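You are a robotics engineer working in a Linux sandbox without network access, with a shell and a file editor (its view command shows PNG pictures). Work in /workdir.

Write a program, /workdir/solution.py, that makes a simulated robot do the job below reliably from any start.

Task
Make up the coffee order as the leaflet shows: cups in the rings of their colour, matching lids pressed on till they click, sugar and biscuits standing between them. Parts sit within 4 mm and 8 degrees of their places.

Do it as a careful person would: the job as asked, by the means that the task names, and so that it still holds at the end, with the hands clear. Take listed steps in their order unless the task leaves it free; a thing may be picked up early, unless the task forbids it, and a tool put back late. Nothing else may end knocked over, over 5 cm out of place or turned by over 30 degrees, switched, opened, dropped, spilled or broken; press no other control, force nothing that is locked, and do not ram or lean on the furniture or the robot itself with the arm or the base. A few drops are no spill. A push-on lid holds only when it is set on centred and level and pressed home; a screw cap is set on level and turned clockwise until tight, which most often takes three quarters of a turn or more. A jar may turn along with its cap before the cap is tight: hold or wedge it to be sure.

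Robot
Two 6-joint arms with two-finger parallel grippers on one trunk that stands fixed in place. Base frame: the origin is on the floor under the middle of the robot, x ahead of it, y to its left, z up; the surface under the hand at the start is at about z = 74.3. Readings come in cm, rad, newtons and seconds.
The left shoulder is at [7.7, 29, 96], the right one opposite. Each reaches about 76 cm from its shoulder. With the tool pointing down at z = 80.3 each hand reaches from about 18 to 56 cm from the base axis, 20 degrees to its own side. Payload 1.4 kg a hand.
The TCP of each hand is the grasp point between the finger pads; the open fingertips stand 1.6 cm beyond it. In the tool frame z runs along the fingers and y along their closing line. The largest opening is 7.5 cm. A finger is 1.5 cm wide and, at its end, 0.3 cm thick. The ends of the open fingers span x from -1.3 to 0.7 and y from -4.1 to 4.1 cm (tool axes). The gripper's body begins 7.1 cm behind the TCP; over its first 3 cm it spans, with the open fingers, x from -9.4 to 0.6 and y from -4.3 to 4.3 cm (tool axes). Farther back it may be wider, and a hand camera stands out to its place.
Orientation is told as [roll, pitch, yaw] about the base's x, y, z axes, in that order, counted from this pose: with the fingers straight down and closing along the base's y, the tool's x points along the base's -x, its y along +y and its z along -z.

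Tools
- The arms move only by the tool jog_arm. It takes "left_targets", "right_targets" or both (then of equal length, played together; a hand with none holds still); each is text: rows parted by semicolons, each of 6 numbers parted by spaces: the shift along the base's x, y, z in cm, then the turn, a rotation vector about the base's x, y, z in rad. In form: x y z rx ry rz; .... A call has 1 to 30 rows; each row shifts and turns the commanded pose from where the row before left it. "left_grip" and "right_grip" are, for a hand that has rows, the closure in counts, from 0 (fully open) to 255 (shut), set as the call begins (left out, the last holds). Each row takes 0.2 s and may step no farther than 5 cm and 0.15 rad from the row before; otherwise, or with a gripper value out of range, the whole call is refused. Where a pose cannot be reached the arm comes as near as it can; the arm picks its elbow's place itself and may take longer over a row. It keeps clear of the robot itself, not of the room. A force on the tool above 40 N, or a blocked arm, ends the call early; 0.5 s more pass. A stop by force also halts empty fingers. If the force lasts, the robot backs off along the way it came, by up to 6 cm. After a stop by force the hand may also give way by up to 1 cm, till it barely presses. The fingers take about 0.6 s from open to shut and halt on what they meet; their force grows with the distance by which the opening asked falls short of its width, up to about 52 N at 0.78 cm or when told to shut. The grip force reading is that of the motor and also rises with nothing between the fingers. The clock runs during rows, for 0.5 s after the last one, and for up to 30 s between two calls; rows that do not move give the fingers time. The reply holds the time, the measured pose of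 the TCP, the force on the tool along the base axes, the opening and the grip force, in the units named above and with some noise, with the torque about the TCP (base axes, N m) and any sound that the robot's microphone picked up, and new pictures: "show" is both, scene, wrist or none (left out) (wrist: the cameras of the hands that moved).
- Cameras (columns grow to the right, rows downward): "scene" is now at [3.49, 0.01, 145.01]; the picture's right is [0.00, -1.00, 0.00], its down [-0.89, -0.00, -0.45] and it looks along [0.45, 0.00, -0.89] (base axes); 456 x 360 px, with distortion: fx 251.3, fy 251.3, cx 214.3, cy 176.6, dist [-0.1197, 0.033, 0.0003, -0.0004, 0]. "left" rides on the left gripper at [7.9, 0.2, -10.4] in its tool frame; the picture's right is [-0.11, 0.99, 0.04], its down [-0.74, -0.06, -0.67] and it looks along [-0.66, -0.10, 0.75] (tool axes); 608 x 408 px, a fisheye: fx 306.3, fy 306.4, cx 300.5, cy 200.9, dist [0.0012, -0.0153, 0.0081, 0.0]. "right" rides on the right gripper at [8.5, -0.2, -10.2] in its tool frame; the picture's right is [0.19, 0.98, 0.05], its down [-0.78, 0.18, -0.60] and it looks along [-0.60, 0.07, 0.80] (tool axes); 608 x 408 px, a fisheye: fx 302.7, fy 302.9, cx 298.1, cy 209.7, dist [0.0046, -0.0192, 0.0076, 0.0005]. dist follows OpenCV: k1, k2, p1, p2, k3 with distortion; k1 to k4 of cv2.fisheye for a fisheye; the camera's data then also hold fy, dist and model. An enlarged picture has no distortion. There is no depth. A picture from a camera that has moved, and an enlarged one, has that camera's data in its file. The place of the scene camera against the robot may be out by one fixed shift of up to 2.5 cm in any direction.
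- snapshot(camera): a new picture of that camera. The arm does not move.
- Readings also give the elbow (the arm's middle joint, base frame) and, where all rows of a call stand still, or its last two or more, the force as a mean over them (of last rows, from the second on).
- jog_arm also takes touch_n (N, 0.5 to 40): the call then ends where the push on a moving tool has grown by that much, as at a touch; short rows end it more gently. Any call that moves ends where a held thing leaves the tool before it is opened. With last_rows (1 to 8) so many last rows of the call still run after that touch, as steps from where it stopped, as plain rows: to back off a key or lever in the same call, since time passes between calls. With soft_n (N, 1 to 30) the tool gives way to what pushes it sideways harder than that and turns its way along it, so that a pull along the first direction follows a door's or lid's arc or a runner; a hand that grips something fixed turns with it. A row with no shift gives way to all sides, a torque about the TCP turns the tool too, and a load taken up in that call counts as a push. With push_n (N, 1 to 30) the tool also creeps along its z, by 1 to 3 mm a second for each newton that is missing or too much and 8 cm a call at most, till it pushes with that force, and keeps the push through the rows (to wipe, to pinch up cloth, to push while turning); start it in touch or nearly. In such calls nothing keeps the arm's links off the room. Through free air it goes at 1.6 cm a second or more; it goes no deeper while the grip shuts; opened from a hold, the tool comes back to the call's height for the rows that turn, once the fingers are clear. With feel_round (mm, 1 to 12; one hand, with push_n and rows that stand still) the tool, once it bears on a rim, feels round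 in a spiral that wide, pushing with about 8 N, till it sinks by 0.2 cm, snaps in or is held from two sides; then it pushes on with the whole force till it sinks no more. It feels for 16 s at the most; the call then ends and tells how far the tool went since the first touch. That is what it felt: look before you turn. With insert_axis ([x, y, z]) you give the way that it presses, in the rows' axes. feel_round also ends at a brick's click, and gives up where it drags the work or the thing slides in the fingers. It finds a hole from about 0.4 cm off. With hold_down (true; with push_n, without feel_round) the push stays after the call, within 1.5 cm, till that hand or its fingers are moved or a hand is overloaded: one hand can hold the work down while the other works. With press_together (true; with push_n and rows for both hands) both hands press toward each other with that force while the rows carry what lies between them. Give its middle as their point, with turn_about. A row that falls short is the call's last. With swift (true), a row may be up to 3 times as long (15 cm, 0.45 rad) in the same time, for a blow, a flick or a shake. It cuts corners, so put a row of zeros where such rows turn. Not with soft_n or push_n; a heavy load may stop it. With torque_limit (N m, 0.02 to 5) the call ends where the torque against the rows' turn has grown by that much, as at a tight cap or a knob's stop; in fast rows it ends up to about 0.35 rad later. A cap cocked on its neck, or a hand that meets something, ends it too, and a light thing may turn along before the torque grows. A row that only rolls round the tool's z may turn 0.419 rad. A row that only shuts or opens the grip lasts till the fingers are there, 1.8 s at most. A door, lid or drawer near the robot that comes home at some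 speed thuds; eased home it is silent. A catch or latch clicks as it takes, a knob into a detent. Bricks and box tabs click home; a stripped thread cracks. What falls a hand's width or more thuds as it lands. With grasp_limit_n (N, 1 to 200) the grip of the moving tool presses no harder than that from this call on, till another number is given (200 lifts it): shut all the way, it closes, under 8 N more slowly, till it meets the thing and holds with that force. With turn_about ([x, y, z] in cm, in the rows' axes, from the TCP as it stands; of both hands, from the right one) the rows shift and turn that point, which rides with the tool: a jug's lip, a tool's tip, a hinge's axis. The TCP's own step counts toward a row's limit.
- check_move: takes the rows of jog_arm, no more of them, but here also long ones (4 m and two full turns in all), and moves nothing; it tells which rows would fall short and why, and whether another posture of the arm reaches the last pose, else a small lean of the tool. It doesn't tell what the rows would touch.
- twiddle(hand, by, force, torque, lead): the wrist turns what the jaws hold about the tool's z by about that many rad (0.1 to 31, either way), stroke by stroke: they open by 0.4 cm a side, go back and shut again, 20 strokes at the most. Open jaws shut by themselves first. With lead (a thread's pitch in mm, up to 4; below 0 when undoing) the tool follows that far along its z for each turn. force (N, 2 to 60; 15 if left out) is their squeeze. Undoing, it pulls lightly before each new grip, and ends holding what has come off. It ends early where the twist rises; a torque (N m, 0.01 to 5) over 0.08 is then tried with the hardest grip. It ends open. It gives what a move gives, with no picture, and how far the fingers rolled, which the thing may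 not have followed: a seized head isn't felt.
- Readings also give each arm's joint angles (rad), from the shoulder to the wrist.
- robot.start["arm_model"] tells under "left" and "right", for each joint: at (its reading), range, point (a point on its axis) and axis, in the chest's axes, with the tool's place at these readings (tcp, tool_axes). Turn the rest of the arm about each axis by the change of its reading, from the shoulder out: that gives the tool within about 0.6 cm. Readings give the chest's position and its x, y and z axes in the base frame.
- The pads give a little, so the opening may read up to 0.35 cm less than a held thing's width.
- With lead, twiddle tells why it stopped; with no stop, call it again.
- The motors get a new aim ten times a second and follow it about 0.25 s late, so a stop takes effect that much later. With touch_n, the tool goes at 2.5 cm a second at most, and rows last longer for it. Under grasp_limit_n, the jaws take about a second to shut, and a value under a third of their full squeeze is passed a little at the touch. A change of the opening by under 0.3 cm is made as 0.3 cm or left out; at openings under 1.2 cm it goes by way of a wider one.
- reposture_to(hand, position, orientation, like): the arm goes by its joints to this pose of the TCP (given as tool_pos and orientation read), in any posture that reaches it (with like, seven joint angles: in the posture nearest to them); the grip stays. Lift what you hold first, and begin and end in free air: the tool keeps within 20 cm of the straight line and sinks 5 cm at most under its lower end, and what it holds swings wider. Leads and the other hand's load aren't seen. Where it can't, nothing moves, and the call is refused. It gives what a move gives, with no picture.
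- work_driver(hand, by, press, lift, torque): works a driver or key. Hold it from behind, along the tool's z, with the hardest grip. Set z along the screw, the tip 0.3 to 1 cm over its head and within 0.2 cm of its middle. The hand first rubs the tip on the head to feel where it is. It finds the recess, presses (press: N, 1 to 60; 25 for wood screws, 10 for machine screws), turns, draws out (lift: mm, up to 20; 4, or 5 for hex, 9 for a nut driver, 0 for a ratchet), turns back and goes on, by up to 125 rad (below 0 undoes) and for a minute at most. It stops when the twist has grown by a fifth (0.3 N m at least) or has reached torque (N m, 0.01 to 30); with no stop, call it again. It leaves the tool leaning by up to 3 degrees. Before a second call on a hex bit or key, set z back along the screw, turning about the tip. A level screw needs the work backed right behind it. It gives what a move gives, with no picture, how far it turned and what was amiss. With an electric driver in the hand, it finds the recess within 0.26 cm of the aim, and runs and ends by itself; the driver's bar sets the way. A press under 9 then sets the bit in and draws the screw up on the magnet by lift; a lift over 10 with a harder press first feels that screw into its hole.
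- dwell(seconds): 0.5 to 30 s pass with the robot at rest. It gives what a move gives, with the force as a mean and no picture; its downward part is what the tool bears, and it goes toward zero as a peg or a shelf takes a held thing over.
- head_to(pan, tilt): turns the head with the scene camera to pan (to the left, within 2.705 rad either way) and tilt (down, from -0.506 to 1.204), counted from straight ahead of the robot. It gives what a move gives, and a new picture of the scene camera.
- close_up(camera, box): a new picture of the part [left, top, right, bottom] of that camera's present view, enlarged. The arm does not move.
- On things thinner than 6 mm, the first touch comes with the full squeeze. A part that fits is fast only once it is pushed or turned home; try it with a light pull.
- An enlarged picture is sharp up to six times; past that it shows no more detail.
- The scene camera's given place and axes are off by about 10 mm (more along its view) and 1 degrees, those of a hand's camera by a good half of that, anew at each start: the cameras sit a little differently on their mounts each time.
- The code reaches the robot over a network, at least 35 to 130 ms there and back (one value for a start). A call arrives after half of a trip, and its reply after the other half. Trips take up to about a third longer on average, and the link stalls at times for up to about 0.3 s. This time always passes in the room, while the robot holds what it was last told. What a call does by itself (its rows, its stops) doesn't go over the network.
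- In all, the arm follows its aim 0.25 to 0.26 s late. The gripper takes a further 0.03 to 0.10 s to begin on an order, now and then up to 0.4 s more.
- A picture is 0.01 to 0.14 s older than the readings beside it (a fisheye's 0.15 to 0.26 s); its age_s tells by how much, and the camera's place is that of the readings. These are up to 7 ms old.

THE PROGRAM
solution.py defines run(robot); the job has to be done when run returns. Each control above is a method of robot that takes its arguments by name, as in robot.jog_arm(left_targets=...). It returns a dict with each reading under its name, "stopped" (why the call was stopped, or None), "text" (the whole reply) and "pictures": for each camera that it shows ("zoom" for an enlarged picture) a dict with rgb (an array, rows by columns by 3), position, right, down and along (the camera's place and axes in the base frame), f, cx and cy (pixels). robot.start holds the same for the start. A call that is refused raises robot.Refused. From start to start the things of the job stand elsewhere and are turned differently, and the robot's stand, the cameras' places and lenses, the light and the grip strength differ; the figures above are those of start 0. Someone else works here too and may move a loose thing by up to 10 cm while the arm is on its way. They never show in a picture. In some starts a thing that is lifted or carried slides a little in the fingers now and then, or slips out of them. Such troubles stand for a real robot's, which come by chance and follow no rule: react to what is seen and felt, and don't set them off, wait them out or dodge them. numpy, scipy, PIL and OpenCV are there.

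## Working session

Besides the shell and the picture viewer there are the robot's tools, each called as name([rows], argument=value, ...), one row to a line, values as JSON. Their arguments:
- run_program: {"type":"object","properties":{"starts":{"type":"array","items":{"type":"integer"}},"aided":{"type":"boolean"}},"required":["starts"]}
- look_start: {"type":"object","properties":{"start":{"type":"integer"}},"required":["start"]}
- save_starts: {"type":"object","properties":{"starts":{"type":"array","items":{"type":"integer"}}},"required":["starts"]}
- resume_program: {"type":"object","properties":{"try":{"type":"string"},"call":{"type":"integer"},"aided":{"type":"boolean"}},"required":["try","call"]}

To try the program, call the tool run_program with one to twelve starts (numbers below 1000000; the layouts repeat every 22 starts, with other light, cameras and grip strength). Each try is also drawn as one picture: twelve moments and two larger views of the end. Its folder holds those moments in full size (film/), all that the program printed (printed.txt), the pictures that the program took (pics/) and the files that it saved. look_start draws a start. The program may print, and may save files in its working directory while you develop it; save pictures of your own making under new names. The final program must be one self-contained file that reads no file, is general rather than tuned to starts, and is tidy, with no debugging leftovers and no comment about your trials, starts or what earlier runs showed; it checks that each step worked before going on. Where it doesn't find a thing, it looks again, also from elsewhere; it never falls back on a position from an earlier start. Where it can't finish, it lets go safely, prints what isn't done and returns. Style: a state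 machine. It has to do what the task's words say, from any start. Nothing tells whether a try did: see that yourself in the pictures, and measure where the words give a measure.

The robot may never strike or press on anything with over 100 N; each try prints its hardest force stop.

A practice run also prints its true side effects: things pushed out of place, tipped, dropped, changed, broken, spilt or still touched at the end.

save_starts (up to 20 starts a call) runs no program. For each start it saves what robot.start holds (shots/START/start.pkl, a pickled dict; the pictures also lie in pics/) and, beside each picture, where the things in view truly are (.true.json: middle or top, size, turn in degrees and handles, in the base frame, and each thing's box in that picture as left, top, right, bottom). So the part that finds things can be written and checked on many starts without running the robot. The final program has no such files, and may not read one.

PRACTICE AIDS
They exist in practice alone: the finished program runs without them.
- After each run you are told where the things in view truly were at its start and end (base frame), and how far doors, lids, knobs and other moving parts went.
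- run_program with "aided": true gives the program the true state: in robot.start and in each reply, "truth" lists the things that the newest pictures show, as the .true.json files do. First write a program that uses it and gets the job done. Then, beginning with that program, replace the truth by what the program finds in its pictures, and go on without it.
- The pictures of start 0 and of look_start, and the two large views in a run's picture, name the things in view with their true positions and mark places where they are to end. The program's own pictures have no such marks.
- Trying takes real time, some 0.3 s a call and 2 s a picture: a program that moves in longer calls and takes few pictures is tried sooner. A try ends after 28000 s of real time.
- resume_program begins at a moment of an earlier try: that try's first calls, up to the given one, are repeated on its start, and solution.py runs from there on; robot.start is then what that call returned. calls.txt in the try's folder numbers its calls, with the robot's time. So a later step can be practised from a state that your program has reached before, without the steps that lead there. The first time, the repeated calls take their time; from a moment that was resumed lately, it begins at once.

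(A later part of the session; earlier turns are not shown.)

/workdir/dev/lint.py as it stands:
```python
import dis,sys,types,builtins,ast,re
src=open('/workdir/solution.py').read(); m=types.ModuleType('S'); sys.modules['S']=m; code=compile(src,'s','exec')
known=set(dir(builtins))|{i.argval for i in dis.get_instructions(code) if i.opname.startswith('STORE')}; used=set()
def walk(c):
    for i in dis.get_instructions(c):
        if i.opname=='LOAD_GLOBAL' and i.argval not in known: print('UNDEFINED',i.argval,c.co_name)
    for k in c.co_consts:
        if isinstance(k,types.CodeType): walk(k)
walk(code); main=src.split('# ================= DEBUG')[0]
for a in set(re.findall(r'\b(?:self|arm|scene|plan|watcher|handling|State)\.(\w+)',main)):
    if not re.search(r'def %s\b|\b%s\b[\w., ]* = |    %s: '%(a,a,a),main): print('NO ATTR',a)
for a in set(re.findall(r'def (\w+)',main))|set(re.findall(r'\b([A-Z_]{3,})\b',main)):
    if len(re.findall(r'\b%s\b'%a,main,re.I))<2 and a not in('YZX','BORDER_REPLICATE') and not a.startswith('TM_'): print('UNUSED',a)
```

```bash
cd /workdir && cat mk.sh && wc -l parts/*.py && cat parts/1_base.py
```

```text
#!/bin/sh
# mk.sh [final|extra.py]
cd /workdir
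if [ "$1" = final ]; then cat parts/*.py > solution.py; else cat parts/*.py dev/tail.py $1 > solution.py; fi
python3 -c "import ast;ast.parse(open('solution.py').read())" && wc -l solution.py
python3 dev/lint.py
  158 parts/1_base.py
  588 parts/2_shapes.py
  328 parts/3_arm.py
  267 parts/4_plan.py
  131 parts/5_scene.py
  517 parts/6_job.py
 1989 total
"""Make up the coffee order: cups, lids, sugar sticks and biscuits go into the carrier.

Every thing is found by fitting its outline to the edges in a picture. The arms and the
cameras are first calibrated against the pattern on the carrier; from then on all poses
are 4 x 4 matrices in that calibrated frame. Lengths are in cm and angles in rad.
"""
import copy
import itertools
from collections import Counter
from dataclasses import dataclass, replace
from enum import Enum, auto

import cv2
import numpy as np
from numpy.linalg import inv, norm
from scipy.optimize import least_squares
from scipy.spatial import ConvexHull
from scipy.spatial.transform import Rotation

DEG = np.pi / 180
UP = np.array([0.0, 0.0, 1.0])
FINGERS_DOWN = np.diag([-1.0, 1.0, -1.0])


# ---------------------------------------------------------------- poses

def frame(rotation=np.eye(3), position=(0, 0, 0)):
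    pose = np.eye(4)
    pose[:3, :3], pose[:3, 3] = rotation, position
    return pose


def turn(vector):
    return cv2.Rodrigues(np.array(vector, float))[0]


def upright(position, yaw=0.0):
    return frame(turn(yaw * UP), position)


def nudged(pose, step):
    """The pose shifted by step[:3] and turned about its own origin by step[3:]."""
    return frame(turn(step[3:]) @ pose[:3, :3], pose[:3, 3] + step[:3])


def shifted(pose, shift):
    return frame(pose[:3, :3], pose[:3, 3] + shift)


def gap(goal, pose):
    """The step that takes pose to goal."""
    rotation = Rotation.from_matrix(goal[:3, :3] @ pose[:3, :3].T)
    return np.r_[goal[:3, 3] - pose[:3, 3], rotation.as_rotvec()]


def put(pose, points):
    return np.asarray(points, float) @ pose[:3, :3].T + pose[:3, 3]


def unit(vectors):
    return vectors / np.maximum(norm(vectors, axis=-1, keepdims=True), 1e-12)


def bearing(vector):
    return np.arctan2(vector[1], vector[0])


def yaw_of(pose):
    return bearing(pose[:, 0])


def tilt_of(pose):
    return np.arccos(np.clip(pose[2, 2], -1, 1))


def wrapped(angle, period=2 * np.pi):
    return (angle + period / 2) % period - period / 2


def tool_axes(heading, lean, roll=0.0):
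    """The fingers point down, leaning toward the heading, and close across it."""
    return turn([0, 0, heading]) @ turn([0, -lean, 0]) @ turn([roll, 0, 0]) @ FINGERS_DOWN


def lattice(xs, ys, zs):
    return np.array(list(itertools.product(xs, ys, zs)), float)


# ---------------------------------------------------------------- pictures

class View:
    """A picture with its lens and the pose of its camera."""

    def __init__(self, picture):
        self.rgb = cv2.GaussianBlur(np.asarray(picture["rgb"], np.float32), (0, 0), 0.7)
        self.size = np.array(self.rgb.shape[1::-1])
        axes = np.array([picture["right"], picture["down"], picture["along"]]).T
        self.told = self.pose = frame(Rotation.from_matrix(axes).as_matrix(), picture["position"])
        self.focal = np.array([picture["f"], picture.get("fy", picture["f"])])
        self.centre = np.array([picture["cx"], picture["cy"]])
        self.fisheye = picture.get("model") == "fisheye"
        self.dist = picture.get("dist", np.zeros(4))
        self.gradients = {}

    def shifted(self, shift):
        view = copy.copy(self)
        view.pose = shifted(self.pose, shift)
        return view

    def minus(self, other):
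        view = copy.copy(self)
        view.rgb, view.gradients = self.rgb - other.rgb, {}
        return view

    def ray(self, pixel):
        """The direction in which a pixel of an enlarged picture looks."""
        return self.pose[:3, :3] @ unit(np.r_[(pixel - self.centre) / self.focal, 1])

    def project(self, points):
        local = (np.asarray(points, float) - self.pose[:3, 3]) @ self.pose[:3, :3]
        k = self.dist
        if self.fisheye:
            radius = norm(local[..., :2], axis=-1, keepdims=True) + 1e-9
            angle = np.arctan2(radius, local[..., 2:])
            flat = local[..., :2] / radius * angle * np.polyval([*k[3::-1], 1], angle ** 2)
        else:
            flat = local[..., :2] / np.maximum(local[..., 2:], 0.1)
            if k[0]:
                flat = flat * np.polyval([k[1], k[0], 1], (flat ** 2).sum(axis=-1, keepdims=True))
        return flat * self.focal + self.centre

    def shows(self, pixels, border=3):
        return np.all((pixels > border) & (pixels < self.size - 1 - border), axis=-1)

    def pixels_per_cm(self, point):
        return self.focal[0] / norm(point - self.pose[:3, 3], axis=-1)

    def sample(self, pixels, image=None):
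        """Values of the picture, or of an image like it, at a 2-D array of pixels."""
        image = self.rgb if image is None else image
        return cv2.remap(image, pixels.astype(np.float32), None, cv2.INTER_LINEAR,
                         borderMode=cv2.BORDER_REPLICATE)

    def gradient(self, blur):
        """Colour steps across columns and across rows, spread over so many pixels."""
        blur = max(1, round(blur))
        if blur not in self.gradients:
            soft = cv2.GaussianBlur(self.rgb, (0, 0), blur)
            self.gradients[blur] = [np.gradient(soft, axis=axis) * 2.5 * blur for axis in (1, 0)]
        return self.gradients[blur]

    def box_round(self, points):
        pixels = self.project(points)
        low = np.clip(pixels.min(axis=0), 0, self.size - 40)
        high = np.clip(pixels.max(axis=0), low + 40, self.size)
        return [float(value) for value in (*low, *high)]
```

```bash
cd /workdir && cat parts/2_shapes.py
```

```text
# ---------------------------------------------------------------- shapes

# A tint weighs red, green and blue so that the inside of an outline scores above its outside.
ANY = (0.0, 0.0, 0.0)
DARK = (-0.5, -0.3, -0.2)
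LIGHT = (0.1, 0.3, 0.6)
YELLOW = (0.0, 0.7, -0.7)
RED = (0.7, -0.7, 0.0)
BROWN = (0.7, 0.0, -0.7)

# Sizes of the set at scale 1; the scale itself is measured.
CARRIER_HALF, CARRIER_TOP, CARRIER_FLOOR = (12.2, 9.0), 3.0, 0.4
RING_AT, RING_RADIUS, WELL_RADIUS = (7.8, 4.6), 3.5, 2.7
SLOT_AT, SLOT_HALF = 6.2, (1.625, 0.925)
HOLE_AT, HOLE_RADIUS = 2.1, 0.7
CADDY_HALF, CADDY_TOP, CADDY_FLOOR, POCKET_AT = (5.8, 2.2), 2.6, 0.6, 3.0
CUP_RADIUS, CUP_HEIGHT = 3.12, 6.14
LID_RADIUS, LID_SHOULDER, DOME_RADIUS, LID_HEIGHT = 3.33, 0.58, 2.66, 1.59
STICK_RADIUS, STICK_LENGTH = 0.615, 7.4
BISCUIT_HALF, BISCUIT_LENGTH, BISCUIT_BANDS = (1.5, 0.8), 7.2, ((0.11, 0.42), (6.69, 7.09))

SLIM = ("stick", "biscuit")
RESTING_TILTS = {"cup": (0, 82, 180), "lid": (0, 180), "stick": (0, 90), "biscuit": (0, 90)}
OPENING = 7.5
FINGERTIP = 1.6


def circle(radius, z, count=48, centre=(0, 0)):
    angles = np.arange(count) * 2 * np.pi / count
    return np.c_[centre[0] + radius * np.cos(angles), centre[1] + radius * np.sin(angles),
                 np.full(count, z)]


def rectangle(half, z, centre=(0, 0)):
    corners = np.array([(1, 1), (-1, 1), (-1, -1), (1, -1)]) * half + centre
    return np.c_[corners, np.full(4, z)]


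def revolved(profile, count=48):
    return np.vstack([circle(radius, z, count) for radius, z in profile])


def edge_samples(start, end, spacing, face_a, face_b, inside, tint):
    """Rows of: point, direction, normals of the two faces that meet, inner point, tint."""
    count = max(1, round(norm(end - start) / spacing))
    return [(start + (end - start) * (i + 0.5) / count, unit(end - start), face_a, face_b,
             inside, tint) for i in range(count)]


class Solid:
    """A convex part of a thing. With no tint it only hides what lies behind it."""

    def __init__(self, corners, tint=None, spacing=0.4):
        self.corners = corners = np.asarray(corners, float)
        hull = ConvexHull(corners)
        self.planes = np.unique(hull.equations.round(5), axis=0)
        faces, rows = hull.equations[:, :3], []
        for a, neighbours in enumerate(hull.neighbors if tint else []):
            for across, b in enumerate(neighbours):
                if a < b and faces[a] @ faces[b] < 0.99999:
                    start, end = corners[np.delete(hull.simplices[a], across)]
                    rows += edge_samples(start, end, spacing, faces[a], faces[b],
                                         corners.mean(axis=0), tint)
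        self.edges = np.reshape(rows, (-1, 6, 3))

    def crossed(self, eye, points, margin, reach=1.0):
        """Whether the line from the eye to each point meets the solid grown by the margin."""
        room = margin - self.planes[:, :3] @ eye - self.planes[:, 3]
        rate = (points - eye) @ self.planes[:, :3].T + 1e-12
        enter = np.where(rate < 0, room / rate, 0).max(axis=1)
        leave = np.where(rate > 0, room / rate, reach).min(axis=1)
        return enter < np.minimum(leave, reach)

    def distance(self, points):
        return (points @ self.planes[:, :3].T + self.planes[:, 3]).max(axis=-1)


class Shape:
    """Solids, and marks: closed lines that run anticlockwise on a face, each with its tint."""

    def __init__(self, solids, marks=(), looseness=0.035):
        self.solids, self.marks, self.looseness = solids, list(marks), looseness
        self.corners = np.vstack([solid.corners for solid in solids])
        self.middle = (self.corners.min(axis=0) + self.corners.max(axis=0)) / 2
        rows = []
        for line, tint in marks:
            face = unit(np.cross(line[1] - line[0], line[2] - line[1]))
            for start, end in zip(line, np.roll(line, 1, axis=0)):
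                rows += edge_samples(start, end, 0.4, face, np.zeros(3), line.mean(axis=0), tint)
        self.edges = np.reshape(rows, (-1, 6, 3))

    def marked(self, marks):
        return Shape(self.solids, self.marks + marks, self.looseness)

    def outline(self, eye):
        """The edge samples that show from the eye: the silhouette and the marks."""
        def facing(edges):
            faces = np.einsum("nfk,nk->nf", edges[:, 2:4], eye - edges[:, 0]) > 0
            return edges[faces[:, 0] != faces[:, 1]]

        shown = []
        for solid in self.solids:
            edges = facing(solid.edges)
            for other in self.solids:
                if other is not solid:
                    edges = edges[~other.crossed(eye, edges[:, 0], 0.01, reach=2.0)]
            shown.append(edges)
        return np.vstack(shown + [facing(self.edges)])


def carrier_shape():
    marks = []
    for side in (1, -1):
        for end, tint in ((1, LIGHT), (-1, DARK)):
            centre = (end * RING_AT[0], side * RING_AT[1])
            marks.append((circle(RING_RADIUS, CARRIER_TOP, 48, centre), tint))
        marks.append((rectangle(SLOT_HALF, CARRIER_TOP, (0, side * SLOT_AT)), DARK))
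        marks.append((circle(HOLE_RADIUS, CARRIER_TOP, 24, (0, side * HOLE_AT)), DARK))
    block = np.vstack([rectangle(CARRIER_HALF, z) for z in (0, CARRIER_TOP)])
    return Shape([Solid(block, BROWN, 1.2)], marks)


def cup_shape():
    wall = revolved([(2.28, 0), (CUP_RADIUS - 0.1, CUP_HEIGHT - 0.22)])
    rim = revolved([(CUP_RADIUS - 0.08, CUP_HEIGHT - 0.22), (CUP_RADIUS, CUP_HEIGHT - 0.1),
                    (CUP_RADIUS, CUP_HEIGHT)])
    return Shape([Solid(wall, ANY), Solid(rim, ANY)])


def lid_shape(tint):
    skirt = revolved([(LID_RADIUS, 0), (LID_RADIUS - 0.05, LID_SHOULDER)])
    dome = revolved([(DOME_RADIUS + 0.15, LID_SHOULDER), (DOME_RADIUS - 0.12, LID_HEIGHT)])
    return Shape([Solid(skirt, tint), Solid(dome, tint)])


def stick_shape(round_up_to, looseness):
    """A sugar stick. Fingers flatten it for good, so a held one is round only at its foot."""
    profile = [(0.4, 0), (STICK_RADIUS, 0.32), (STICK_RADIUS, round_up_to - 0.32),
               (0.4, round_up_to)]
    solids = [Solid(revolved(profile, 20), YELLOW, 0.2)]
    if round_up_to < STICK_LENGTH:
        solids.append(Solid(revolved([(0.65, round_up_to - 0.4), (0.65, STICK_LENGTH)], 20)))
    return Shape(solids, looseness=looseness)


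def biscuit_shape():
    (x, y), bevel, foot = BISCUIT_HALF, 0.15, BISCUIT_BANDS[0][1]
    body = [rectangle(half, z) for half in ((x, y - bevel), (x - bevel, y))
            for z in (foot, BISCUIT_LENGTH - bevel)]
    body.append(rectangle((x - bevel, y - bevel), BISCUIT_LENGTH))
    seam = lattice((-x, x), (-y, y), (0, foot))
    bands = [np.array([(1.3, y, low), (-1.3, y, low), (-1.3, y, high), (1.3, y, high)])
             for low, high in BISCUIT_BANDS]
    return Shape([Solid(np.vstack(body), RED, 0.25), Solid(seam)],
                 [(band * (side, side, 1), LIGHT) for band in bands for side in (1, -1)])


def leaflet_shape():
    """A board that leans back, with the room under it and its brown picture of the carrier."""
    def panel(right, left, low, high):
        return np.array([(0.7 * z, y, z) for y, z in ((right, low), (right, high), (left, high),
                                                      (left, low))])

    board, picture = panel(-21.4, 21.4, 0.2, 25), panel(-19.6, -5.5, 1.4, 9.5)
    return Shape([Solid(np.vstack([board, board * (1, 1, 0)]))],
                 [(board, LIGHT), (picture, BROWN), (picture, DARK)], looseness=0.3)


# Cross-sections of a finger in tool axes: z, x from, x to, thickness.
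FINGER = [(FINGERTIP, -0.57, 0.6, 0.285), (-1.0, -2.6, 0.72, 0.66), (-3.6, -5.4, 0.7, 1.7),
          (-5.6, -9.2, 0.6, 2.6)]


def finger_shape(side):
    def section(z, back, front, thickness):
        return lattice((back, front), (0, side * thickness), (z,))
    return Shape([Solid(np.vstack([section(*a), section(*b)])) for a, b in zip(FINGER, FINGER[1:])])


def fingertips_shape():
    """The ends of the two open fingers."""
    solids = []
    for side in (1, -1):
        for i, solid in enumerate(finger_shape(side).solids):
            corners = solid.corners + (0, side * OPENING / 2, 0)
            solids.append(Solid(corners, None if i else DARK, 0.07))
    return Shape(solids)


SHAPES = {
    "carrier": carrier_shape(),
    "black cup": cup_shape(), "white cup": cup_shape(),
    "black lid": lid_shape(DARK), "white lid": lid_shape(ANY),
    "sugar stick": stick_shape(STICK_LENGTH, 0.2), "held stick": stick_shape(3.8, 0.05),
    "biscuit": biscuit_shape(),
    "caddy": Shape([Solid(np.vstack([rectangle(CADDY_HALF, z) for z in (0, CADDY_TOP)]), BROWN)]),
    "leaflet": leaflet_shape(),
    "robot stand": Shape([Solid(lattice((-20, 16.9), (-43.8, 43.8), (0, 85.3)))]),
    "left finger": finger_shape(1), "right finger": finger_shape(-1),
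    "palm": Shape([Solid(lattice((-9.4, 0.6), (-6.5, 6.5), (-8.5, -5.6)))]),
    "fingertips": fingertips_shape(),
}
# A part that has fallen is known by more marks, which tell its top from its foot.
TELLING_MARKS = {
    "cup": [(circle(CUP_RADIUS, CUP_HEIGHT), LIGHT), (circle(2.3, 0)[::-1], LIGHT)],
    "lid": [(circle(2.03, LID_HEIGHT, 24), ANY), (circle(2.54, LID_HEIGHT, 24), ANY),
            (circle(3.28, LID_SHOULDER, 24), ANY), (circle(2.65, 0.5)[::-1], ANY)],
    "stick": [],
    "biscuit": [(circle(0.92, BISCUIT_HALF[1], 24, (3.0, -0.42))[:, [1, 2, 0]] * (side, side, 1),
                 YELLOW) for side in (1, -1)],
}
SHAPES.update({f"fallen {name}": shape.marked(marks) for name, shape in SHAPES.items()
               for kind, marks in TELLING_MARKS.items() if kind in name})


@dataclass(eq=False)
class Thing:
    """A shape at a pose; the origin is the middle of its foot. A fit adds how well it matched."""
    name: str
    pose: np.ndarray
    scale: float = 1.0
    match: float = 0.0
    seen: int = 0
    doubt: np.ndarray = None

    @property
    def kind(self):
        return self.name.split()[-1]

    @property
    def position(self):
        return self.pose[:3, 3]

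    def world(self, points):
        return put(self.pose, np.multiply(points, self.scale))

    def local(self, points):
        return (points - self.position) @ self.pose[:3, :3] / self.scale

    def corners(self):
        return self.world(SHAPES[self.name].corners)

    def middle(self):
        return self.world(SHAPES[self.name].middle)

    def bottom(self):
        return self.corners()[:, 2].min()

    def top(self):
        return self.corners()[:, 2].max()

    def stands(self):
        return tilt_of(self.pose) < 6 * DEG

    def moved(self, motion):
        return replace(self, pose=motion @ self.pose)

    def centred(self, middle, rotation):
        """The thing with these axes and with its middle at this point."""
        offset = self.scale * rotation @ SHAPES[self.name].middle
        return replace(self, pose=frame(rotation, middle - offset))

    def flipped(self):
        """The thing turned end for end."""
        return self.centred(self.middle(), self.pose[:3, :3] * (-1, 1, -1))

    def distance(self, points):
        local = self.local(points)
        return self.scale * np.min([s.distance(local) for s in SHAPES[self.name].solids], axis=0)

    def hides(self, eye, points):
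        eye, points = self.local(eye), self.local(points)
        return np.any([s.crossed(eye, points, 0.12) for s in SHAPES[self.name].solids], axis=0)


# ---------------------------------------------------------------- fitting outlines

PRINT_SPACING = 0.03


def doubts(across, height, tilt=0.0, yaw=0.0):
    """The covariance of a pose that is uncertain by so many cm and degrees."""
    spread = [across, across, height, tilt * DEG, tilt * DEG, yaw * DEG]
    return np.diag(np.maximum(spread, 1e-5) ** 2)


def outline(view, thing, screens=()):
    """Points of the thing's outline that no screen hides, their pixels, normals and tints."""
    eye = view.pose[:3, 3]
    edges = SHAPES[thing.name].outline(thing.local(eye))
    edges = edges[view.shows(view.project(thing.world(edges[:, 0])))]
    for screen in screens:
        edges = edges[~screen.hides(eye, thing.world(edges[:, 0]))]
    points = thing.world(edges[:, 0])
    pixels = view.project(points)
    along = unit(view.project(thing.world(edges[:, 0] + 0.01 * edges[:, 1])) - pixels)
    inward = view.project(thing.world(0.99 * edges[:, 0] + 0.01 * edges[:, 4])) - pixels
    normals = along[:, ::-1] * (1, -1)
    normals *= np.where((normals * inward).sum(axis=1) > 0, -1, 1)[:, None]
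    return points, pixels, normals, edges[:, 5]


def edge_strength(steps, tints):
    """How well outward colour steps (points x places x rgb) suit the tint of each point."""
    tinted = -np.einsum("npk,nk->np", steps, tints)
    return np.where(tints.any(axis=1)[:, None], tinted, 0.6 * norm(steps, axis=2))


def sweep(view, thing, shifts, blur, screens=()):
    """For each shift of the thing, the share of its outline that lies within blur of an edge."""
    points, _, normals, tints = outline(view, thing, screens)
    if len(points) < 10:
        return np.zeros(len(shifts))
    stride = 1 + len(points) // 80
    points, normals, tints = points[::stride], normals[::stride], tints[::stride]
    pixels = view.project(points[:, None] + shifts)
    across, down = view.gradient(blur * view.pixels_per_cm(thing.position))
    steps = (view.sample(pixels, across) * normals[:, None, :1]
             + view.sample(pixels, down) * normals[:, None, 1:])
    return (np.tanh(edge_strength(steps, tints) / 20) * view.shows(pixels)).mean(axis=0)


def nearest_edges(view, pixels, normals, tints, window):
    """Offsets along the normals to the best edges within the window, and which are real."""
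    offsets = np.arange(-np.ceil(window) - 1.5, np.ceil(window) + 1.6, 0.5)
    colours = view.sample(pixels[:, None] + normals[:, None] * offsets[:, None])
    strength = edge_strength(colours[:, 4:] - colours[:, :-4], tints)
    before, here, after = strength[:, :-2], strength[:, 1:-1], strength[:, 2:]
    peaks = np.where((here >= before) & (here > after) & (here > 3), here, 0)
    offsets = offsets[3:-3]
    best = (np.sqrt(peaks) * np.exp(-0.5 * (offsets / window) ** 2)).argmax(axis=1)
    at = np.arange(len(pixels)), best
    bend = np.minimum(before[at] - 2 * here[at] + after[at], -1e-6)
    return offsets[best] + np.clip(0.25 * (before[at] - after[at]) / bend, -0.5, 0.5), peaks[at] > 0


def pulls(view, thing, screens, window):
    """A row for each point of the outline: how a step of the thing moves it, how far off its edge
    lies, how far that was sought and whether it is real. The unit is what counts as a hit."""
    points, pixels, normals, tints = outline(view, thing, screens)
    if not len(points):
        return np.zeros((0, 9))
    per_cm = view.pixels_per_cm(thing.position)
    close = np.hypot(0.9, SHAPES[thing.name].looseness * per_cm)
    reach = np.full(len(points), max(window * per_cm, 2 * close))
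    offsets, real = nearest_edges(view, pixels, normals, tints, reach[0])
    slopes = (view.project(points[:, None] + 0.01 * np.eye(3)) - pixels[:, None]) / 0.01
    pull = np.einsum("nak,nk->na", slopes, normals)
    return np.c_[np.c_[pull, np.cross(points - thing.position, pull), offsets, reach] / close, real]


def fit(views, thing, doubt, screens=(), window=0.4):
    """The thing moved onto the edges of one or more views, as far as the doubt about it allows."""
    prior, firmness = thing.pose, inv(doubt)
    for share in (1, 0.7, 0.5, 0.35, 0.25, 0.2):
        rows = np.vstack([pulls(view, thing, screens, share * window) for view in np.ravel(views)])
        if len(rows) < 12:
            return replace(thing, match=0.0, seen=0)
        jacobian, (offsets, reach, real) = rows[:, :6], rows[:, 6:].T
        step, back = np.zeros(6), gap(prior, thing.pose)
        for spread in (reach, reach / 2, reach / 4, reach / 5):
            weights = real / (1 + ((offsets - jacobian @ step) / spread) ** 2)
            doubt = inv(jacobian.T @ (jacobian * weights[:, None]) + firmness)
            step = doubt @ (jacobian.T @ (weights * offsets) + firmness @ back)
        hits = real * (abs(offsets - jacobian @ step) < 1)
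        thing = replace(thing, pose=nudged(thing.pose, step), match=hits.mean(), seen=hits.sum(),
                        doubt=doubt)
    return thing


def worth(found):
    return found.match * np.sqrt(found.seen)


def peaks_of(scores, spots, apart):
    """The best score with its spot, and the best one that lies apart from that."""
    first = scores.argmax()
    second = np.where(norm(spots - spots[first], axis=1) < apart, -1, scores).argmax()
    return [(scores[i], spots[i]) for i in (first, second)]


def seek(views, thing, radius, doubt, screens=(), axes=np.eye(3), depths=(0,), angles=(0,)):
    """The best fit within the radius along two axes, at depths along and angles about the third."""
    spacing = max(0.12, radius / 16)
    span = np.arange(-radius, radius + spacing / 2, spacing)
    shifts = lattice(span, span, depths) @ axes.T
    starts = []
    for angle in angles:
        turned = replace(thing, pose=nudged(thing.pose, np.r_[0, 0, 0, angle * axes[:, 2]]))
        scores = sum(sweep(view, turned, shifts, 0.7 * spacing, screens)
                     for view in np.ravel(views))
        starts += [(score, shifted(turned.pose, shift))
                   for score, shift in peaks_of(scores, shifts, 3 * spacing)]
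    starts.sort(key=lambda start: -start[0])
    fits = [fit(views, replace(thing, pose=pose), doubt, screens) for _, pose in starts[:3]]
    return max(fits, key=worth)


def scan(view, thing, spots, turns, screens, count):
    """The best fits of the thing at the spots, in one of the turns, with their clearness."""
    spots = spots[view.shows(view.project(spots))]
    if not len(spots):
        return []
    tiles = (spots[:, :2] // 14) @ (1, 100)
    scores = np.zeros((len(turns), len(spots)))
    for (i, rotation), tile in itertools.product(enumerate(turns), np.unique(tiles)):
        near = spots[tiles == tile]
        sample = replace(thing, pose=frame(rotation, near.mean(axis=0)))
        scores[i, tiles == tile] = sweep(view, sample, near - sample.position, 0.35)
    found = []
    for _ in range(count):
        i, best = np.unravel_index(scores.argmax(), scores.shape)
        scores[:, norm(spots - spots[best], axis=1) < 3] = -1
        candidate = seek(view, replace(thing, pose=frame(turns[i], spots[best])), 0.8,
                         doubts(1, 0.05, 0, 15 * (len(turns) > 1)), screens)
        if candidate.seen > 12:
            found.append((clearness(view, candidate, screens), candidate))
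    return found


def fit_loosely(views, thing, doubt, screens):
    """A fit in views of which each may be out by a few mm."""
    thing = fit(views, thing, doubt, screens, window=0.6)
    for _ in range(2):
        each = [seek(view, thing, 0.36, doubts(0.2, 0.2), screens, view.pose[:3, :3]) for view in views]
        thing = fit([view.shifted(thing.position - seen.position) for view, seen in zip(views, each)],
                    thing, doubt, screens, window=0.25)
    return thing


def attitudes(kind, tilts):
    """The axes of a part of this kind at these tilts, turned every way in steps of 15 degrees."""
    for tilt in np.multiply(tilts, DEG):
        count = 24 if kind == "biscuit" else max(1, round(24 * np.sin(tilt)))
        twists = (0, np.pi / 2) if kind == "biscuit" else (0,)
        for yaw, twist in itertools.product(np.arange(count) * 2 * np.pi / count, twists):
            yield Rotation.from_euler("ZYZ", (yaw, tilt, twist)).as_matrix()


def likeliest(views, choices, count):
    """Of things that each come with the spots where their middle may be, the best placed ones."""
    starts = []
    for thing, spots in choices:
        if len(spots):
            scores = sum(sweep(view, thing, spots - thing.middle(), 0.2) for view in views)
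            starts += [(score, thing.centred(spot, thing.pose[:3, :3]))
                       for score, spot in peaks_of(scores, spots, 0.8)]
    return [thing for _, thing in sorted(starts, key=lambda start: -start[0])[:count]]


def resting_fits(views, part, place, things):
    """Fits of the part within 3 cm of the place, at rest on the table or on top of a thing."""
    span = np.arange(-3, 3.1, 0.3)
    levels = [things[0].bottom()] + [thing.top() for thing in things if thing.distance(place) < 4]
    samples = [part.centred(place, axes) for axes in attitudes(part.kind, RESTING_TILTS[part.kind])]
    samples = [sample.moved(frame(position=(level - sample.bottom()) * UP))
               for sample in samples for level in np.unique(np.round(levels, 1))]
    choices = [(sample, sample.middle() + lattice(span, span, (0,))) for sample in samples]
    return [fit_loosely(views, start, doubts(0.5, 0.01, 0, 10), things)
            for start in likeliest(views, choices, 8)]


def leaning_fits(views, part, place, things):
    """Fits of the part within 3 cm of the place, leaning on one of the things in any way."""
    table, span = things[0].bottom(), np.arange(-3, 3.1, 0.5)
    spots = (*place[:2], table) + lattice(span, span, np.arange(1, 12, 0.5))
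    room = np.min([thing.distance(spots) for thing in things], axis=0)
    spots = spots[(room > -0.5) & (room < 4)]
    tilts = range(0, {"lid": 181, "stick": 91}.get(part.kind, 136), 15)
    samples = [part.centred(place, axes) for axes in attitudes(part.kind, tilts)]
    choices = [(sample, spots[spots[:, 2] - place[2] > table - sample.bottom() - 0.5])
               for sample in samples]
    fits = [fit_loosely(views, start, doubts(0.5, 0.5, 10, 10), things)
            for start in likeliest(views, choices, 14)]
    fits += [fit_loosely(views, found.flipped(), doubts(0.5, 0.5, 10, 10), things)
             for found in sorted(fits, key=worth)[-3:]]
    return [found for found in fits if found.bottom() > table - 0.5
            and min(thing.distance(found.corners()).min() for thing in things) < 0.6]


def locate(views, part, place, things):
    """The part as it has come to rest near the place, after a fall."""
    def belief(found):
        sunk = -min(thing.distance(found.corners()).min() for thing in things)
        return worth(found) * (1.12 if found in resting else 1) * (1 - 0.15 * np.clip(sunk, 0, 1))

    def roundness_of_foot(stick):
        foot = replace(stick, name="held stick")
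        return fit_loosely(views, foot, doubts(0.1, 0.01, 0, 1), things).match

    fallen = replace(part, name=f"fallen {part.name}")
    resting = resting_fits(views, fallen, place, things)
    best = max(resting + leaning_fits(views, fallen, place, things), key=belief)
    if part.kind in SLIM and abs(best.pose[2, 2]) > 0.5:
        best = max(best, best.flipped(), key=lambda either: either.pose[2, 2])
    elif part.kind == "stick":
        best = max(best, best.flipped(), key=roundness_of_foot)
    return replace(best, name=part.name)


def clearness(view, thing, screens=()):
    """How sharply the outline stands out, from 0 to 1; each third of it has to show."""
    points, pixels, normals, tints = outline(view, thing, screens)
    inside, outside = view.sample(np.array([pixels - 1.5 * normals, pixels + 1.5 * normals]))
    strength = np.tanh(edge_strength((outside - inside)[:, None], tints)[:, 0] / 15)
    thirds = [max(part.mean(), 0) for part in np.array_split(strength[points[:, 2].argsort()], 3)]
    share = len(points) / len(SHAPES[thing.name].outline(thing.local(view.pose[:3, 3])))
    return thing.match * np.sqrt(min(thirds) * np.mean(thirds) * share)


def looks_right(view, thing, screens=()):
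    """Whether a cup or lid is as dark as its name says, and its top as plain as it should be."""
    points, pixels, normals, _ = outline(view, thing, screens)
    steps = normals * view.pixels_per_cm(thing.position)
    inside, outside = view.sample(np.array([pixels - 0.3 * steps, pixels + 1.2 * steps])).mean(2)
    shade = np.median(inside[points[:, 2] <= np.quantile(points[:, 2], 0.25)]) / np.median(outside)
    top, black = (CUP_HEIGHT - 0.5, 0.3) if thing.kind == "cup" else (LID_HEIGHT, 0.6)
    disc = thing.world(revolved([(0.6, top), (1.2, top), (1.8, top)], 12))
    for screen in screens:
        disc = disc[~screen.hides(view.pose[:3, 3], disc)]
    if len(disc) < 6 or (shade < black) != ("black" in thing.name):
        return False
    return np.ptp(np.quantile(view.sample(view.project(disc)[None]).mean(2), (0.1, 0.9))) < 50


def print_of(view, stick, screens):
    """The side of the stick that faces the camera, unrolled, as steps of brightness along it."""
    eye, heights = view.pose[:3, 3], np.arange(1.1, 3.8, PRINT_SPACING)
    angles = bearing(stick.local(eye)) + np.arange(-60, 61, 4) * DEG
    z, angle, radius = lattice(heights, angles, (STICK_RADIUS,)).T
    points = stick.world(np.c_[radius * np.cos(angle), radius * np.sin(angle), z])
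    red = view.sample(view.project(points)[None])[0, :, 0]
    red[np.any([screen.hides(eye, points) for screen in screens], axis=0)] = np.nan
    return np.nan_to_num(np.gradient(np.log(red + 20).reshape(len(heights), -1), axis=0))


def print_lag(before, after):
    """By how much the print has moved up the stick between two sets of unrolled pictures."""
    below, above = round(0.2 / PRINT_SPACING), round(0.8 / PRINT_SPACING)
    scores = sum(cv2.matchTemplate(new, old[below:-above, 3:-3], cv2.TM_CCORR).max(axis=1)
                 for old, new in zip(before, after))
    return (scores.argmax() - below) * PRINT_SPACING


def shade_and_warmth(rgb):
    rgb = rgb.astype(np.float32) + 12
    warmth = (rgb[..., 0] - rgb[..., 2]) / (rgb[..., 0] + rgb[..., 2])
    return np.dstack([np.sqrt(rgb.mean(axis=2) / 255), 1.2 * warmth])


def carrier_pattern(yaw, scale, cell):
    """How the empty carrier looks from above, with rows along x and columns along y."""
    span = np.arange(-16, 16.01, cell) / scale
    u, v = np.meshgrid(span, span, indexing="ij")
    x, y = u * np.cos(yaw) + v * np.sin(yaw), abs(v * np.cos(yaw) - u * np.sin(yaw))
    from_ring = np.hypot(abs(x) - RING_AT[0], y - RING_AT[1])
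    rgb = np.full(x.shape + (3,), 150)
    rgb[(abs(x) < CARRIER_HALF[0]) & (y < CARRIER_HALF[1])] = (200, 165, 105)
    rgb[(from_ring < RING_RADIUS) & (x > 0)] = 245
    rgb[(from_ring < RING_RADIUS) & (x < 0)] = 60
    rgb[from_ring < WELL_RADIUS] = (70, 50, 25)
    rgb[np.hypot(x, y - HOLE_AT) < HOLE_RADIUS] = (20, 12, 5)
    rgb[(abs(x) < SLOT_HALF[0]) & (abs(y - SLOT_AT) < SLOT_HALF[1])] = (20, 12, 5)
    return shade_and_warmth(rgb)


def find_carrier(view, guess, radius, yaws, screens=()):
    """The carrier within the radius of the guess, turned from it by about one of the yaws."""
    cell = 0.4
    top, eye = guess.world(CARRIER_TOP * UP), view.pose[:3, 3]
    span = np.arange(-radius - 16, radius + 16.01, cell)
    pixels = view.project(top + lattice(span, span, (0,)).reshape(len(span), -1, 3))
    plan = shade_and_warmth(view.sample(pixels))
    plan[~view.shows(pixels)] = plan.mean(axis=(0, 1))
    starts = []
    for yaw, zoom in itertools.product(yaw_of(guess.pose) + yaws, (0.88, 0.94, 1, 1.06, 1.13)):
        pattern = carrier_pattern(yaw, zoom * guess.scale, cell)
        _, score, _, (column, row) = cv2.minMaxLoc(cv2.matchTemplate(plan, pattern, cv2.TM_CCOEFF_NORMED))
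        middle = eye + (top + (row * cell - radius, column * cell - radius, 0) - eye) / zoom
        starts.append((score, upright(middle - guess.scale * CARRIER_TOP * UP, yaw)))
    starts.sort(key=lambda start: -start[0])
    fits = []
    for _, pose in starts[:4]:
        rough = fit(view, replace(guess, pose=pose), doubts(2, 2, 4, 4), screens, window=0.9)
        fits.append(fit(view, rough, doubts(2, 2, 4, 4), screens))
    return max(fits, key=lambda found: found.seen)
```

```bash
cd /workdir && cat parts/3_arm.py
```

```text
# ---------------------------------------------------------------- the robot

SHOULDER = np.array([6.0, 30.0, 96.0])
# From each joint to the next, and the axis of each joint, with the forearm level and ahead.
LINKS = np.array([(2, 0, 0), (0, 0, 26.4), (24.5, 0, 6), (7.4, 0, 0), (0, 0, 0), (16.63, 0, -4.4)])
AXES = np.eye(3)[[2, 1, 1, 1, 2, 0]]
TOOL_AHEAD = turn([0, np.pi / 2, 0])
WRIST_LIMITS = np.array([1.536, 1.536, 2.059])
# Spread of an arm's errors: joint offsets, joint gains, sag, its base and its camera's turn.
ARM_DOUBT = np.r_[np.array([1.5, 2.5, 2.5, 3, 2, 3]) * DEG, [0.015] * 6,
                  np.array([0.02, 0.02, 0.05]) * DEG, 1.5, 1.5, 0.8, DEG, DEG, [0.5 * DEG] * 4]
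JOINT_STIFFNESS = 100 * np.array([80, 80, 80, 10, 10, 10])
# How far the command of a joint may lead it to either side before the joint follows.
JOINT_PLAY = 0.001 * np.array([4, 5, 3, 4.5, 3.5, 2.5])
HAND_CAMERA = np.array([9.2, 0.0, -11.0])
HEAD_DOUBT = np.array([1.6, 1.6, 2.0, DEG, DEG, DEG])


def counts(width):
    return int(round(255 * (1 - np.clip(width / OPENING, 0, 1))))


class Slipped(Exception):
    """The fingers have shut further than the part in them would let them."""


class Link:
    """The robot's controls, with its newest readings and a count of the snaps that it heard."""

    def __init__(self, robot):
        self.robot = robot
        self.readings = robot.start
        self.snaps = 0

    def call(self, control, **arguments):
        reply = getattr(self.robot, control)(**arguments)
        if "left_tool_pos" in reply:
            self.readings = reply
        self.snaps += any(sound in str(reply.get("heard")) for sound in ("snap", "click"))
        return reply

    def picture(self, camera, box=None):
        if box is None:
            return View(self.call("snapshot", camera=camera)["pictures"][camera])
        return View(self.call("close_up", camera=camera, box=box)["pictures"]["zoom"])


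class Head:
    """The scene camera."""

    def __init__(self, link):
        self.link = link
        self.doubt, self.errors = HEAD_DOUBT, np.zeros(6)
        self.lens = View(link.readings["pictures"]["scene"])

    def turn_to(self, pan, tilt):
        self.lens = self.corrected(View(self.link.call("head_to", pan=pan, tilt=tilt)["pictures"]["scene"]))

    def camera_pose(self, told):
        return nudged(told, self.errors)

    def corrected(self, view):
        view.pose = self.camera_pose(view.told)
        return view

    def look(self, points=None):
        box = None if points is None else self.corrected(self.lens).box_round(points)
        return self.corrected(self.link.picture("scene", box))


class Arm:
    """One arm with its hand camera. Poses are true ones, unless they are called told."""

    def __init__(self, link, name):
        self.link, self.name = link, name
        self.side = 1 if name == "left" else -1
        self.shoulder = SHOULDER * (1, self.side, 1)
        self.doubt, self.errors = ARM_DOUBT, np.zeros(len(ARM_DOUBT))
        self.lens = View(link.readings["pictures"][name])
        self.told = self.command = self.read_pose()
        self.lead = np.zeros(6)
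        self.mount = self.told_mount = inv(self.told) @ self.lens.told
        self.fingertips_match = 0.0
        self.least_width = None  # of the fingers while they hold a part

    # kinematics

    def joints(self, told):
        """The joint angles of a told pose, and the cm of reach that are left."""
        axes = told[:3, :3] @ TOOL_AHEAD.T
        wrist = told[:3, 3] - axes @ LINKS[5] - self.shoulder
        swing = bearing(wrist)
        pitch, bend, roll = Rotation.from_matrix(turn(-swing * UP) @ axes).as_euler("YZX")
        out, _, up = turn(-swing * UP) @ wrist - LINKS[0] - turn([0, pitch, 0]) @ LINKS[3]
        upper, fore, span = norm(LINKS[1]), norm(LINKS[2]), np.hypot(out, up)
        fold = np.arccos(np.clip((span ** 2 - upper ** 2 - fore ** 2) / (2 * upper * fore), -1, 1))
        lift = np.arctan2(out, up) - np.arctan2(fore * np.sin(fold), upper + fore * np.cos(fold))
        elbow = fold - np.arctan2(LINKS[2, 0], LINKS[2, 2])
        return np.array([swing, lift, elbow, pitch - lift - elbow, bend, roll]), upper + fore - span

    def chain(self, angles):
        """The tool's pose and the joints' places, from the shoulder."""
        axes, places = np.eye(3), [np.zeros(3)]
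        for angle, axis, link in zip(angles, AXES, LINKS):
            axes = axes @ turn(angle * axis)
            places.append(places[-1] + axes @ link)
        return frame(axes @ TOOL_AHEAD, places[-1]), np.array(places)

    def true_pose(self, told):
        offset, gain, sag, base = np.split(self.errors[:-3], [6, 12, 15])
        angles, _ = self.joints(told)
        plain, places = self.chain(angles)
        levers = ((places[5] + places[6]) / 2 - places[1:4]) @ turn(angles[0] * UP)[:, 0]
        bent, _ = self.chain(angles * (1 + gain) + offset + np.r_[0, sag * levers, 0, 0])
        stand = frame(position=self.shoulder)
        return nudged(stand, base) @ bent @ inv(stand @ plain) @ told

    def told_for(self, pose):
        told = pose
        for _ in range(3):
            told = nudged(told, gap(pose, self.true_pose(told)))
        return told

    def slack(self, pose):
        """About how many cm the pose lies inside what the arm can take."""
        told = nudged(pose, gap(pose, self.true_pose(pose)))
        angles, reach = self.joints(told)
        camera = put(told, HAND_CAMERA)
        off_body = min(norm((camera - self.shoulder)[:2]) - 8.3, max(camera[0] - 18.8, camera[2] - 86.8))
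        return min(reach, off_body, 12 * (WRIST_LIMITS - abs(angles[3:])).min(), 12 * (1.48 - angles[2]))

    def slopes(self):
        """For each joint, the step that the tool makes for a rad of its turn."""
        angles, _ = self.joints(self.told)
        pose, _ = self.chain(angles)
        return np.array([gap(self.chain(angles + row)[0], pose) for row in 1e-4 * np.eye(6)]) / 1e-4

    # senses

    def reading(self, what):
        return self.link.readings[f"{self.name}_{what}"]

    def read_pose(self):
        roll, pitch, yaw = self.reading("orientation")
        return frame(tool_axes(yaw, -pitch, roll), self.reading("tool_pos"))

    def pose(self):
        return self.true_pose(self.told)

    def width(self):
        return self.reading("gripper_width")

    def camera_in_tool(self):
        return frame(turn(self.errors[-3:])) @ self.mount

    def camera_pose(self, told):
        return self.true_pose(told @ inv(self.told_mount)) @ self.camera_in_tool()

    def look(self, points=None):
        """The hand camera's whole picture, or an enlarged one round the points."""
        self.lens.pose = self.pose() @ self.camera_in_tool()
        view = self.link.picture(self.name, None if points is None else self.lens.box_round(points))
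        view.pose, self.told = self.camera_pose(view.told), view.told @ inv(self.told_mount)
        return view

    def look_at(self, thing, margin):
        corners = thing.corners()[::2, None] + margin * lattice((-1, 1), (-1, 1), (-1, 0.5))
        return self.look(corners.reshape(-1, 3))

    def parts(self):
        """The fingers and the palm, as things that hide others."""
        pose, half = self.pose(), self.width() / 2
        return [Thing("left finger", shifted(pose, half * pose[:3, 1])),
                Thing("right finger", shifted(pose, -half * pose[:3, 1])), Thing("palm", pose)]

    def find_fingertips(self):
        """Learn from the open fingertips in the picture how the camera sits on the hand."""
        view = self.look(put(self.pose(), lattice((-1, 1.5), (-6.2, 6.2), (-1, 2.6))))
        view.pose = self.told_mount
        doubt = doubts(0.7, 0.7, 0.4, 0.4)
        tips = seek(view, Thing("fingertips", np.eye(4)), 2.0, doubt, axes=view.pose[:3, :3],
                    depths=np.arange(-3, 3.1, 0.3))
        if tips.match > self.fingertips_match:
            self.fingertips_match, self.mount = tips.match, inv(tips.pose) @ self.told_mount

    # moves

    def play(self, rows, width=None, **options):
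        """Play the rows; tells whether all of them ran."""
        options[f"{self.name}_targets"] = ";".join(" ".join(f"{value:.5f}" for value in row)
                                                   for row in rows)
        if width is not None:
            options[f"{self.name}_grip"], self.least_width = counts(width), None
        stopped = self.link.call("jog_arm", **options)["stopped"]
        self.told = self.read_pose()
        for row in rows:
            before, self.command = self.command, nudged(self.command, row)
            turns = self.joints(self.command)[0] - self.joints(before)[0]
            self.lead = np.clip(self.lead + turns, -JOINT_PLAY, JOINT_PLAY)
        if stopped:
            self.command, self.lead = self.told, np.zeros(6)
        if self.least_width and self.width() < self.least_width:
            raise Slipped
        return not stopped

    def step(self, step, pace=4.0, rest=2, first=(), **options):
        """After the first rows, ease through the step at up to pace cm a row; then rest."""
        count = int(np.ceil(1.5 * max(norm(step[:3]) / pace, norm(step[3:]) / 0.13, 0.01)))
        along = np.linspace(0, 1, count + 1)
        rows = [*first, *np.outer(np.diff(along ** 2 * (3 - 2 * along)), step), *np.zeros((rest, 6))]
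        return all(self.play(rows[i:i + 30], **options) for i in range(0, len(rows), 30))

    def start_wide_turn(self, told, **options):
        """Go half of the way to a told pose that is turned far, the way round that suits the wrist."""
        if norm(gap(told, self.told)[3:]) > 1.3:
            angles = (self.joints(told)[0] + self.joints(self.told)[0]) / 2
            halfway = frame(self.chain(angles)[0][:3, :3], (told + self.told)[:3, 3] / 2)
            self.step(gap(halfway, self.told), **options)

    def move(self, goal, **options):
        """A long move, good to about a cm."""
        told = self.told_for(goal)
        self.start_wide_turn(told, **options)
        return self.step(gap(told, self.command), **options)

    def face(self, place, heading, least_lean, point=(0, 0, 0)):
        """Take a point in the tool's axes to the place, as near to the heading and the lean as
        the arm allows."""
        outward = bearing(place - self.shoulder)
        heading = np.clip(heading, outward - 1.2, outward + 1.2)
        poses = [frame(tool_axes(heading, lean * DEG), place) @ inv(frame(position=point))
                 for lean in range(least_lean, 50, 3)]
        self.move(max(poses, key=lambda pose: min(self.slack(pose), 1.0)), rest=3)

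    def edge_to(self, goal, pace=1.2):
        """An exact move: each joint that turns back is also taken through its play."""
        told = self.told_for(goal)
        self.start_wide_turn(told, pace=pace)
        turns = self.joints(told)[0] - self.joints(self.told)[0]
        through = (np.sign(turns) * JOINT_PLAY - self.lead) * np.clip(abs(turns) / 0.0015, 0, 1)
        return self.step(gap(told, self.told), pace, first=[through @ self.slopes()])

    def edge_by(self, shift, pace=1.2):
        return self.edge_to(shifted(self.pose(), shift), pace)

    def lower(self, depth, stride, give, up=UP):
        """Go straight down by the depth, or till held back by the give; tells the depth left."""
        bottom, ordered = self.pose()[:3, 3] @ up - depth, depth
        while depth > 0.06 and depth - ordered < give:
            down = np.clip(depth, 0.15, stride)
            ordered = ordered - down if self.edge_by(-down * up) else -np.inf
            depth = self.pose()[:3, 3] @ up - bottom
        return depth

    def wiggle(self, radius):
        """Take the command once round a level circle, so that a caught edge can slip in."""
        loop = np.vstack([np.zeros(3), circle(radius, 0, 10), (radius, 0, 0), np.zeros((3, 3))])
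        self.play(np.diff(np.c_[loop, np.zeros_like(loop)], axis=0))

    def press(self, most):
        """Press straight down ever harder, up to so many N or till something snaps."""
        for force in np.arange(6, most + 1, 3.5):
            felt, slopes = np.array(self.reading("ft_force")), self.slopes()
            more = np.r_[np.clip(0.4 * felt[:2], -1, 1), -np.clip(force - felt[2], 2.5, 4.5)]
            bend = (slopes[:, :3] @ more / JOINT_STIFFNESS) @ slopes
            if not self.step(bend, pace=1.0) or self.link.snaps:
                break

    def relax(self):
        """Take the command back to where the tool is, so that it no longer presses."""
        self.step(gap(self.told, self.command), pace=1.0)

    def grip(self, width, **options):
        for _ in range(3):
            if self.play(np.zeros((5, 6)), width=width, **options):
                break

    def step_back(self):
        """Let go of what the other hand holds and get out of its way."""
        self.grip(OPENING)
        self.edge_by(-6 * self.pose()[:3, 2])
        self.park()

    def park(self):
        """Go aside, out of the head's view of the table, with the hand camera turned to it."""
        aside = frame(tool_axes(-0.5 * self.side, 10 * DEG), (20, 48 * self.side, 100))
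        for _ in range(3):
            if norm(gap(aside, self.pose())) > 3:
                self.move(aside, width=OPENING)
                self.command = self.told


class Calibration:
    """Finds the errors of the arms and the head, and the carrier's place and scale."""

    def __init__(self, carrier):
        self.carrier = carrier
        self.sightings = []

    def add(self, owner, view, found):
        spread = 4 * found.doubt + doubts(0.08, 0.08, 0.12, 0.12)
        self.sightings.append((owner, view.told, view.pose, found, np.linalg.cholesky(inv(spread)).T))

    def misfits(self):
        rows = []
        for owner, told, assumed, found, weight in self.sightings:
            relative = inv(owner.camera_pose(told)) @ self.carrier.pose
            relative[:3, 3] *= found.scale / self.carrier.scale
            rows.append(weight @ gap(assumed @ relative, found.pose))
        return np.array(rows)

    def solve(self):
        """Fit all errors to the sightings; gives the worst misfit in standard deviations."""
        owners = list(dict.fromkeys(sighting[0] for sighting in self.sightings))
        ends = np.cumsum([5] + [len(owner.doubt) for owner in owners])

        def residuals(values):
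            self.carrier = Thing("carrier", upright(values[:3], values[3] * DEG), values[4] / 50)
            for owner, part in zip(owners, np.split(values, ends)[1:]):
                owner.errors = part * owner.doubt
            return np.r_[self.misfits().ravel(), values[5:], (self.carrier.scale - 1) / 0.1]

        start = np.r_[self.carrier.position, yaw_of(self.carrier.pose) / DEG, 50 * self.carrier.scale,
                      np.concatenate([owner.errors / owner.doubt for owner in owners])]
        residuals(least_squares(residuals, start, max_nfev=5).x)
        return abs(self.misfits()).max()
```

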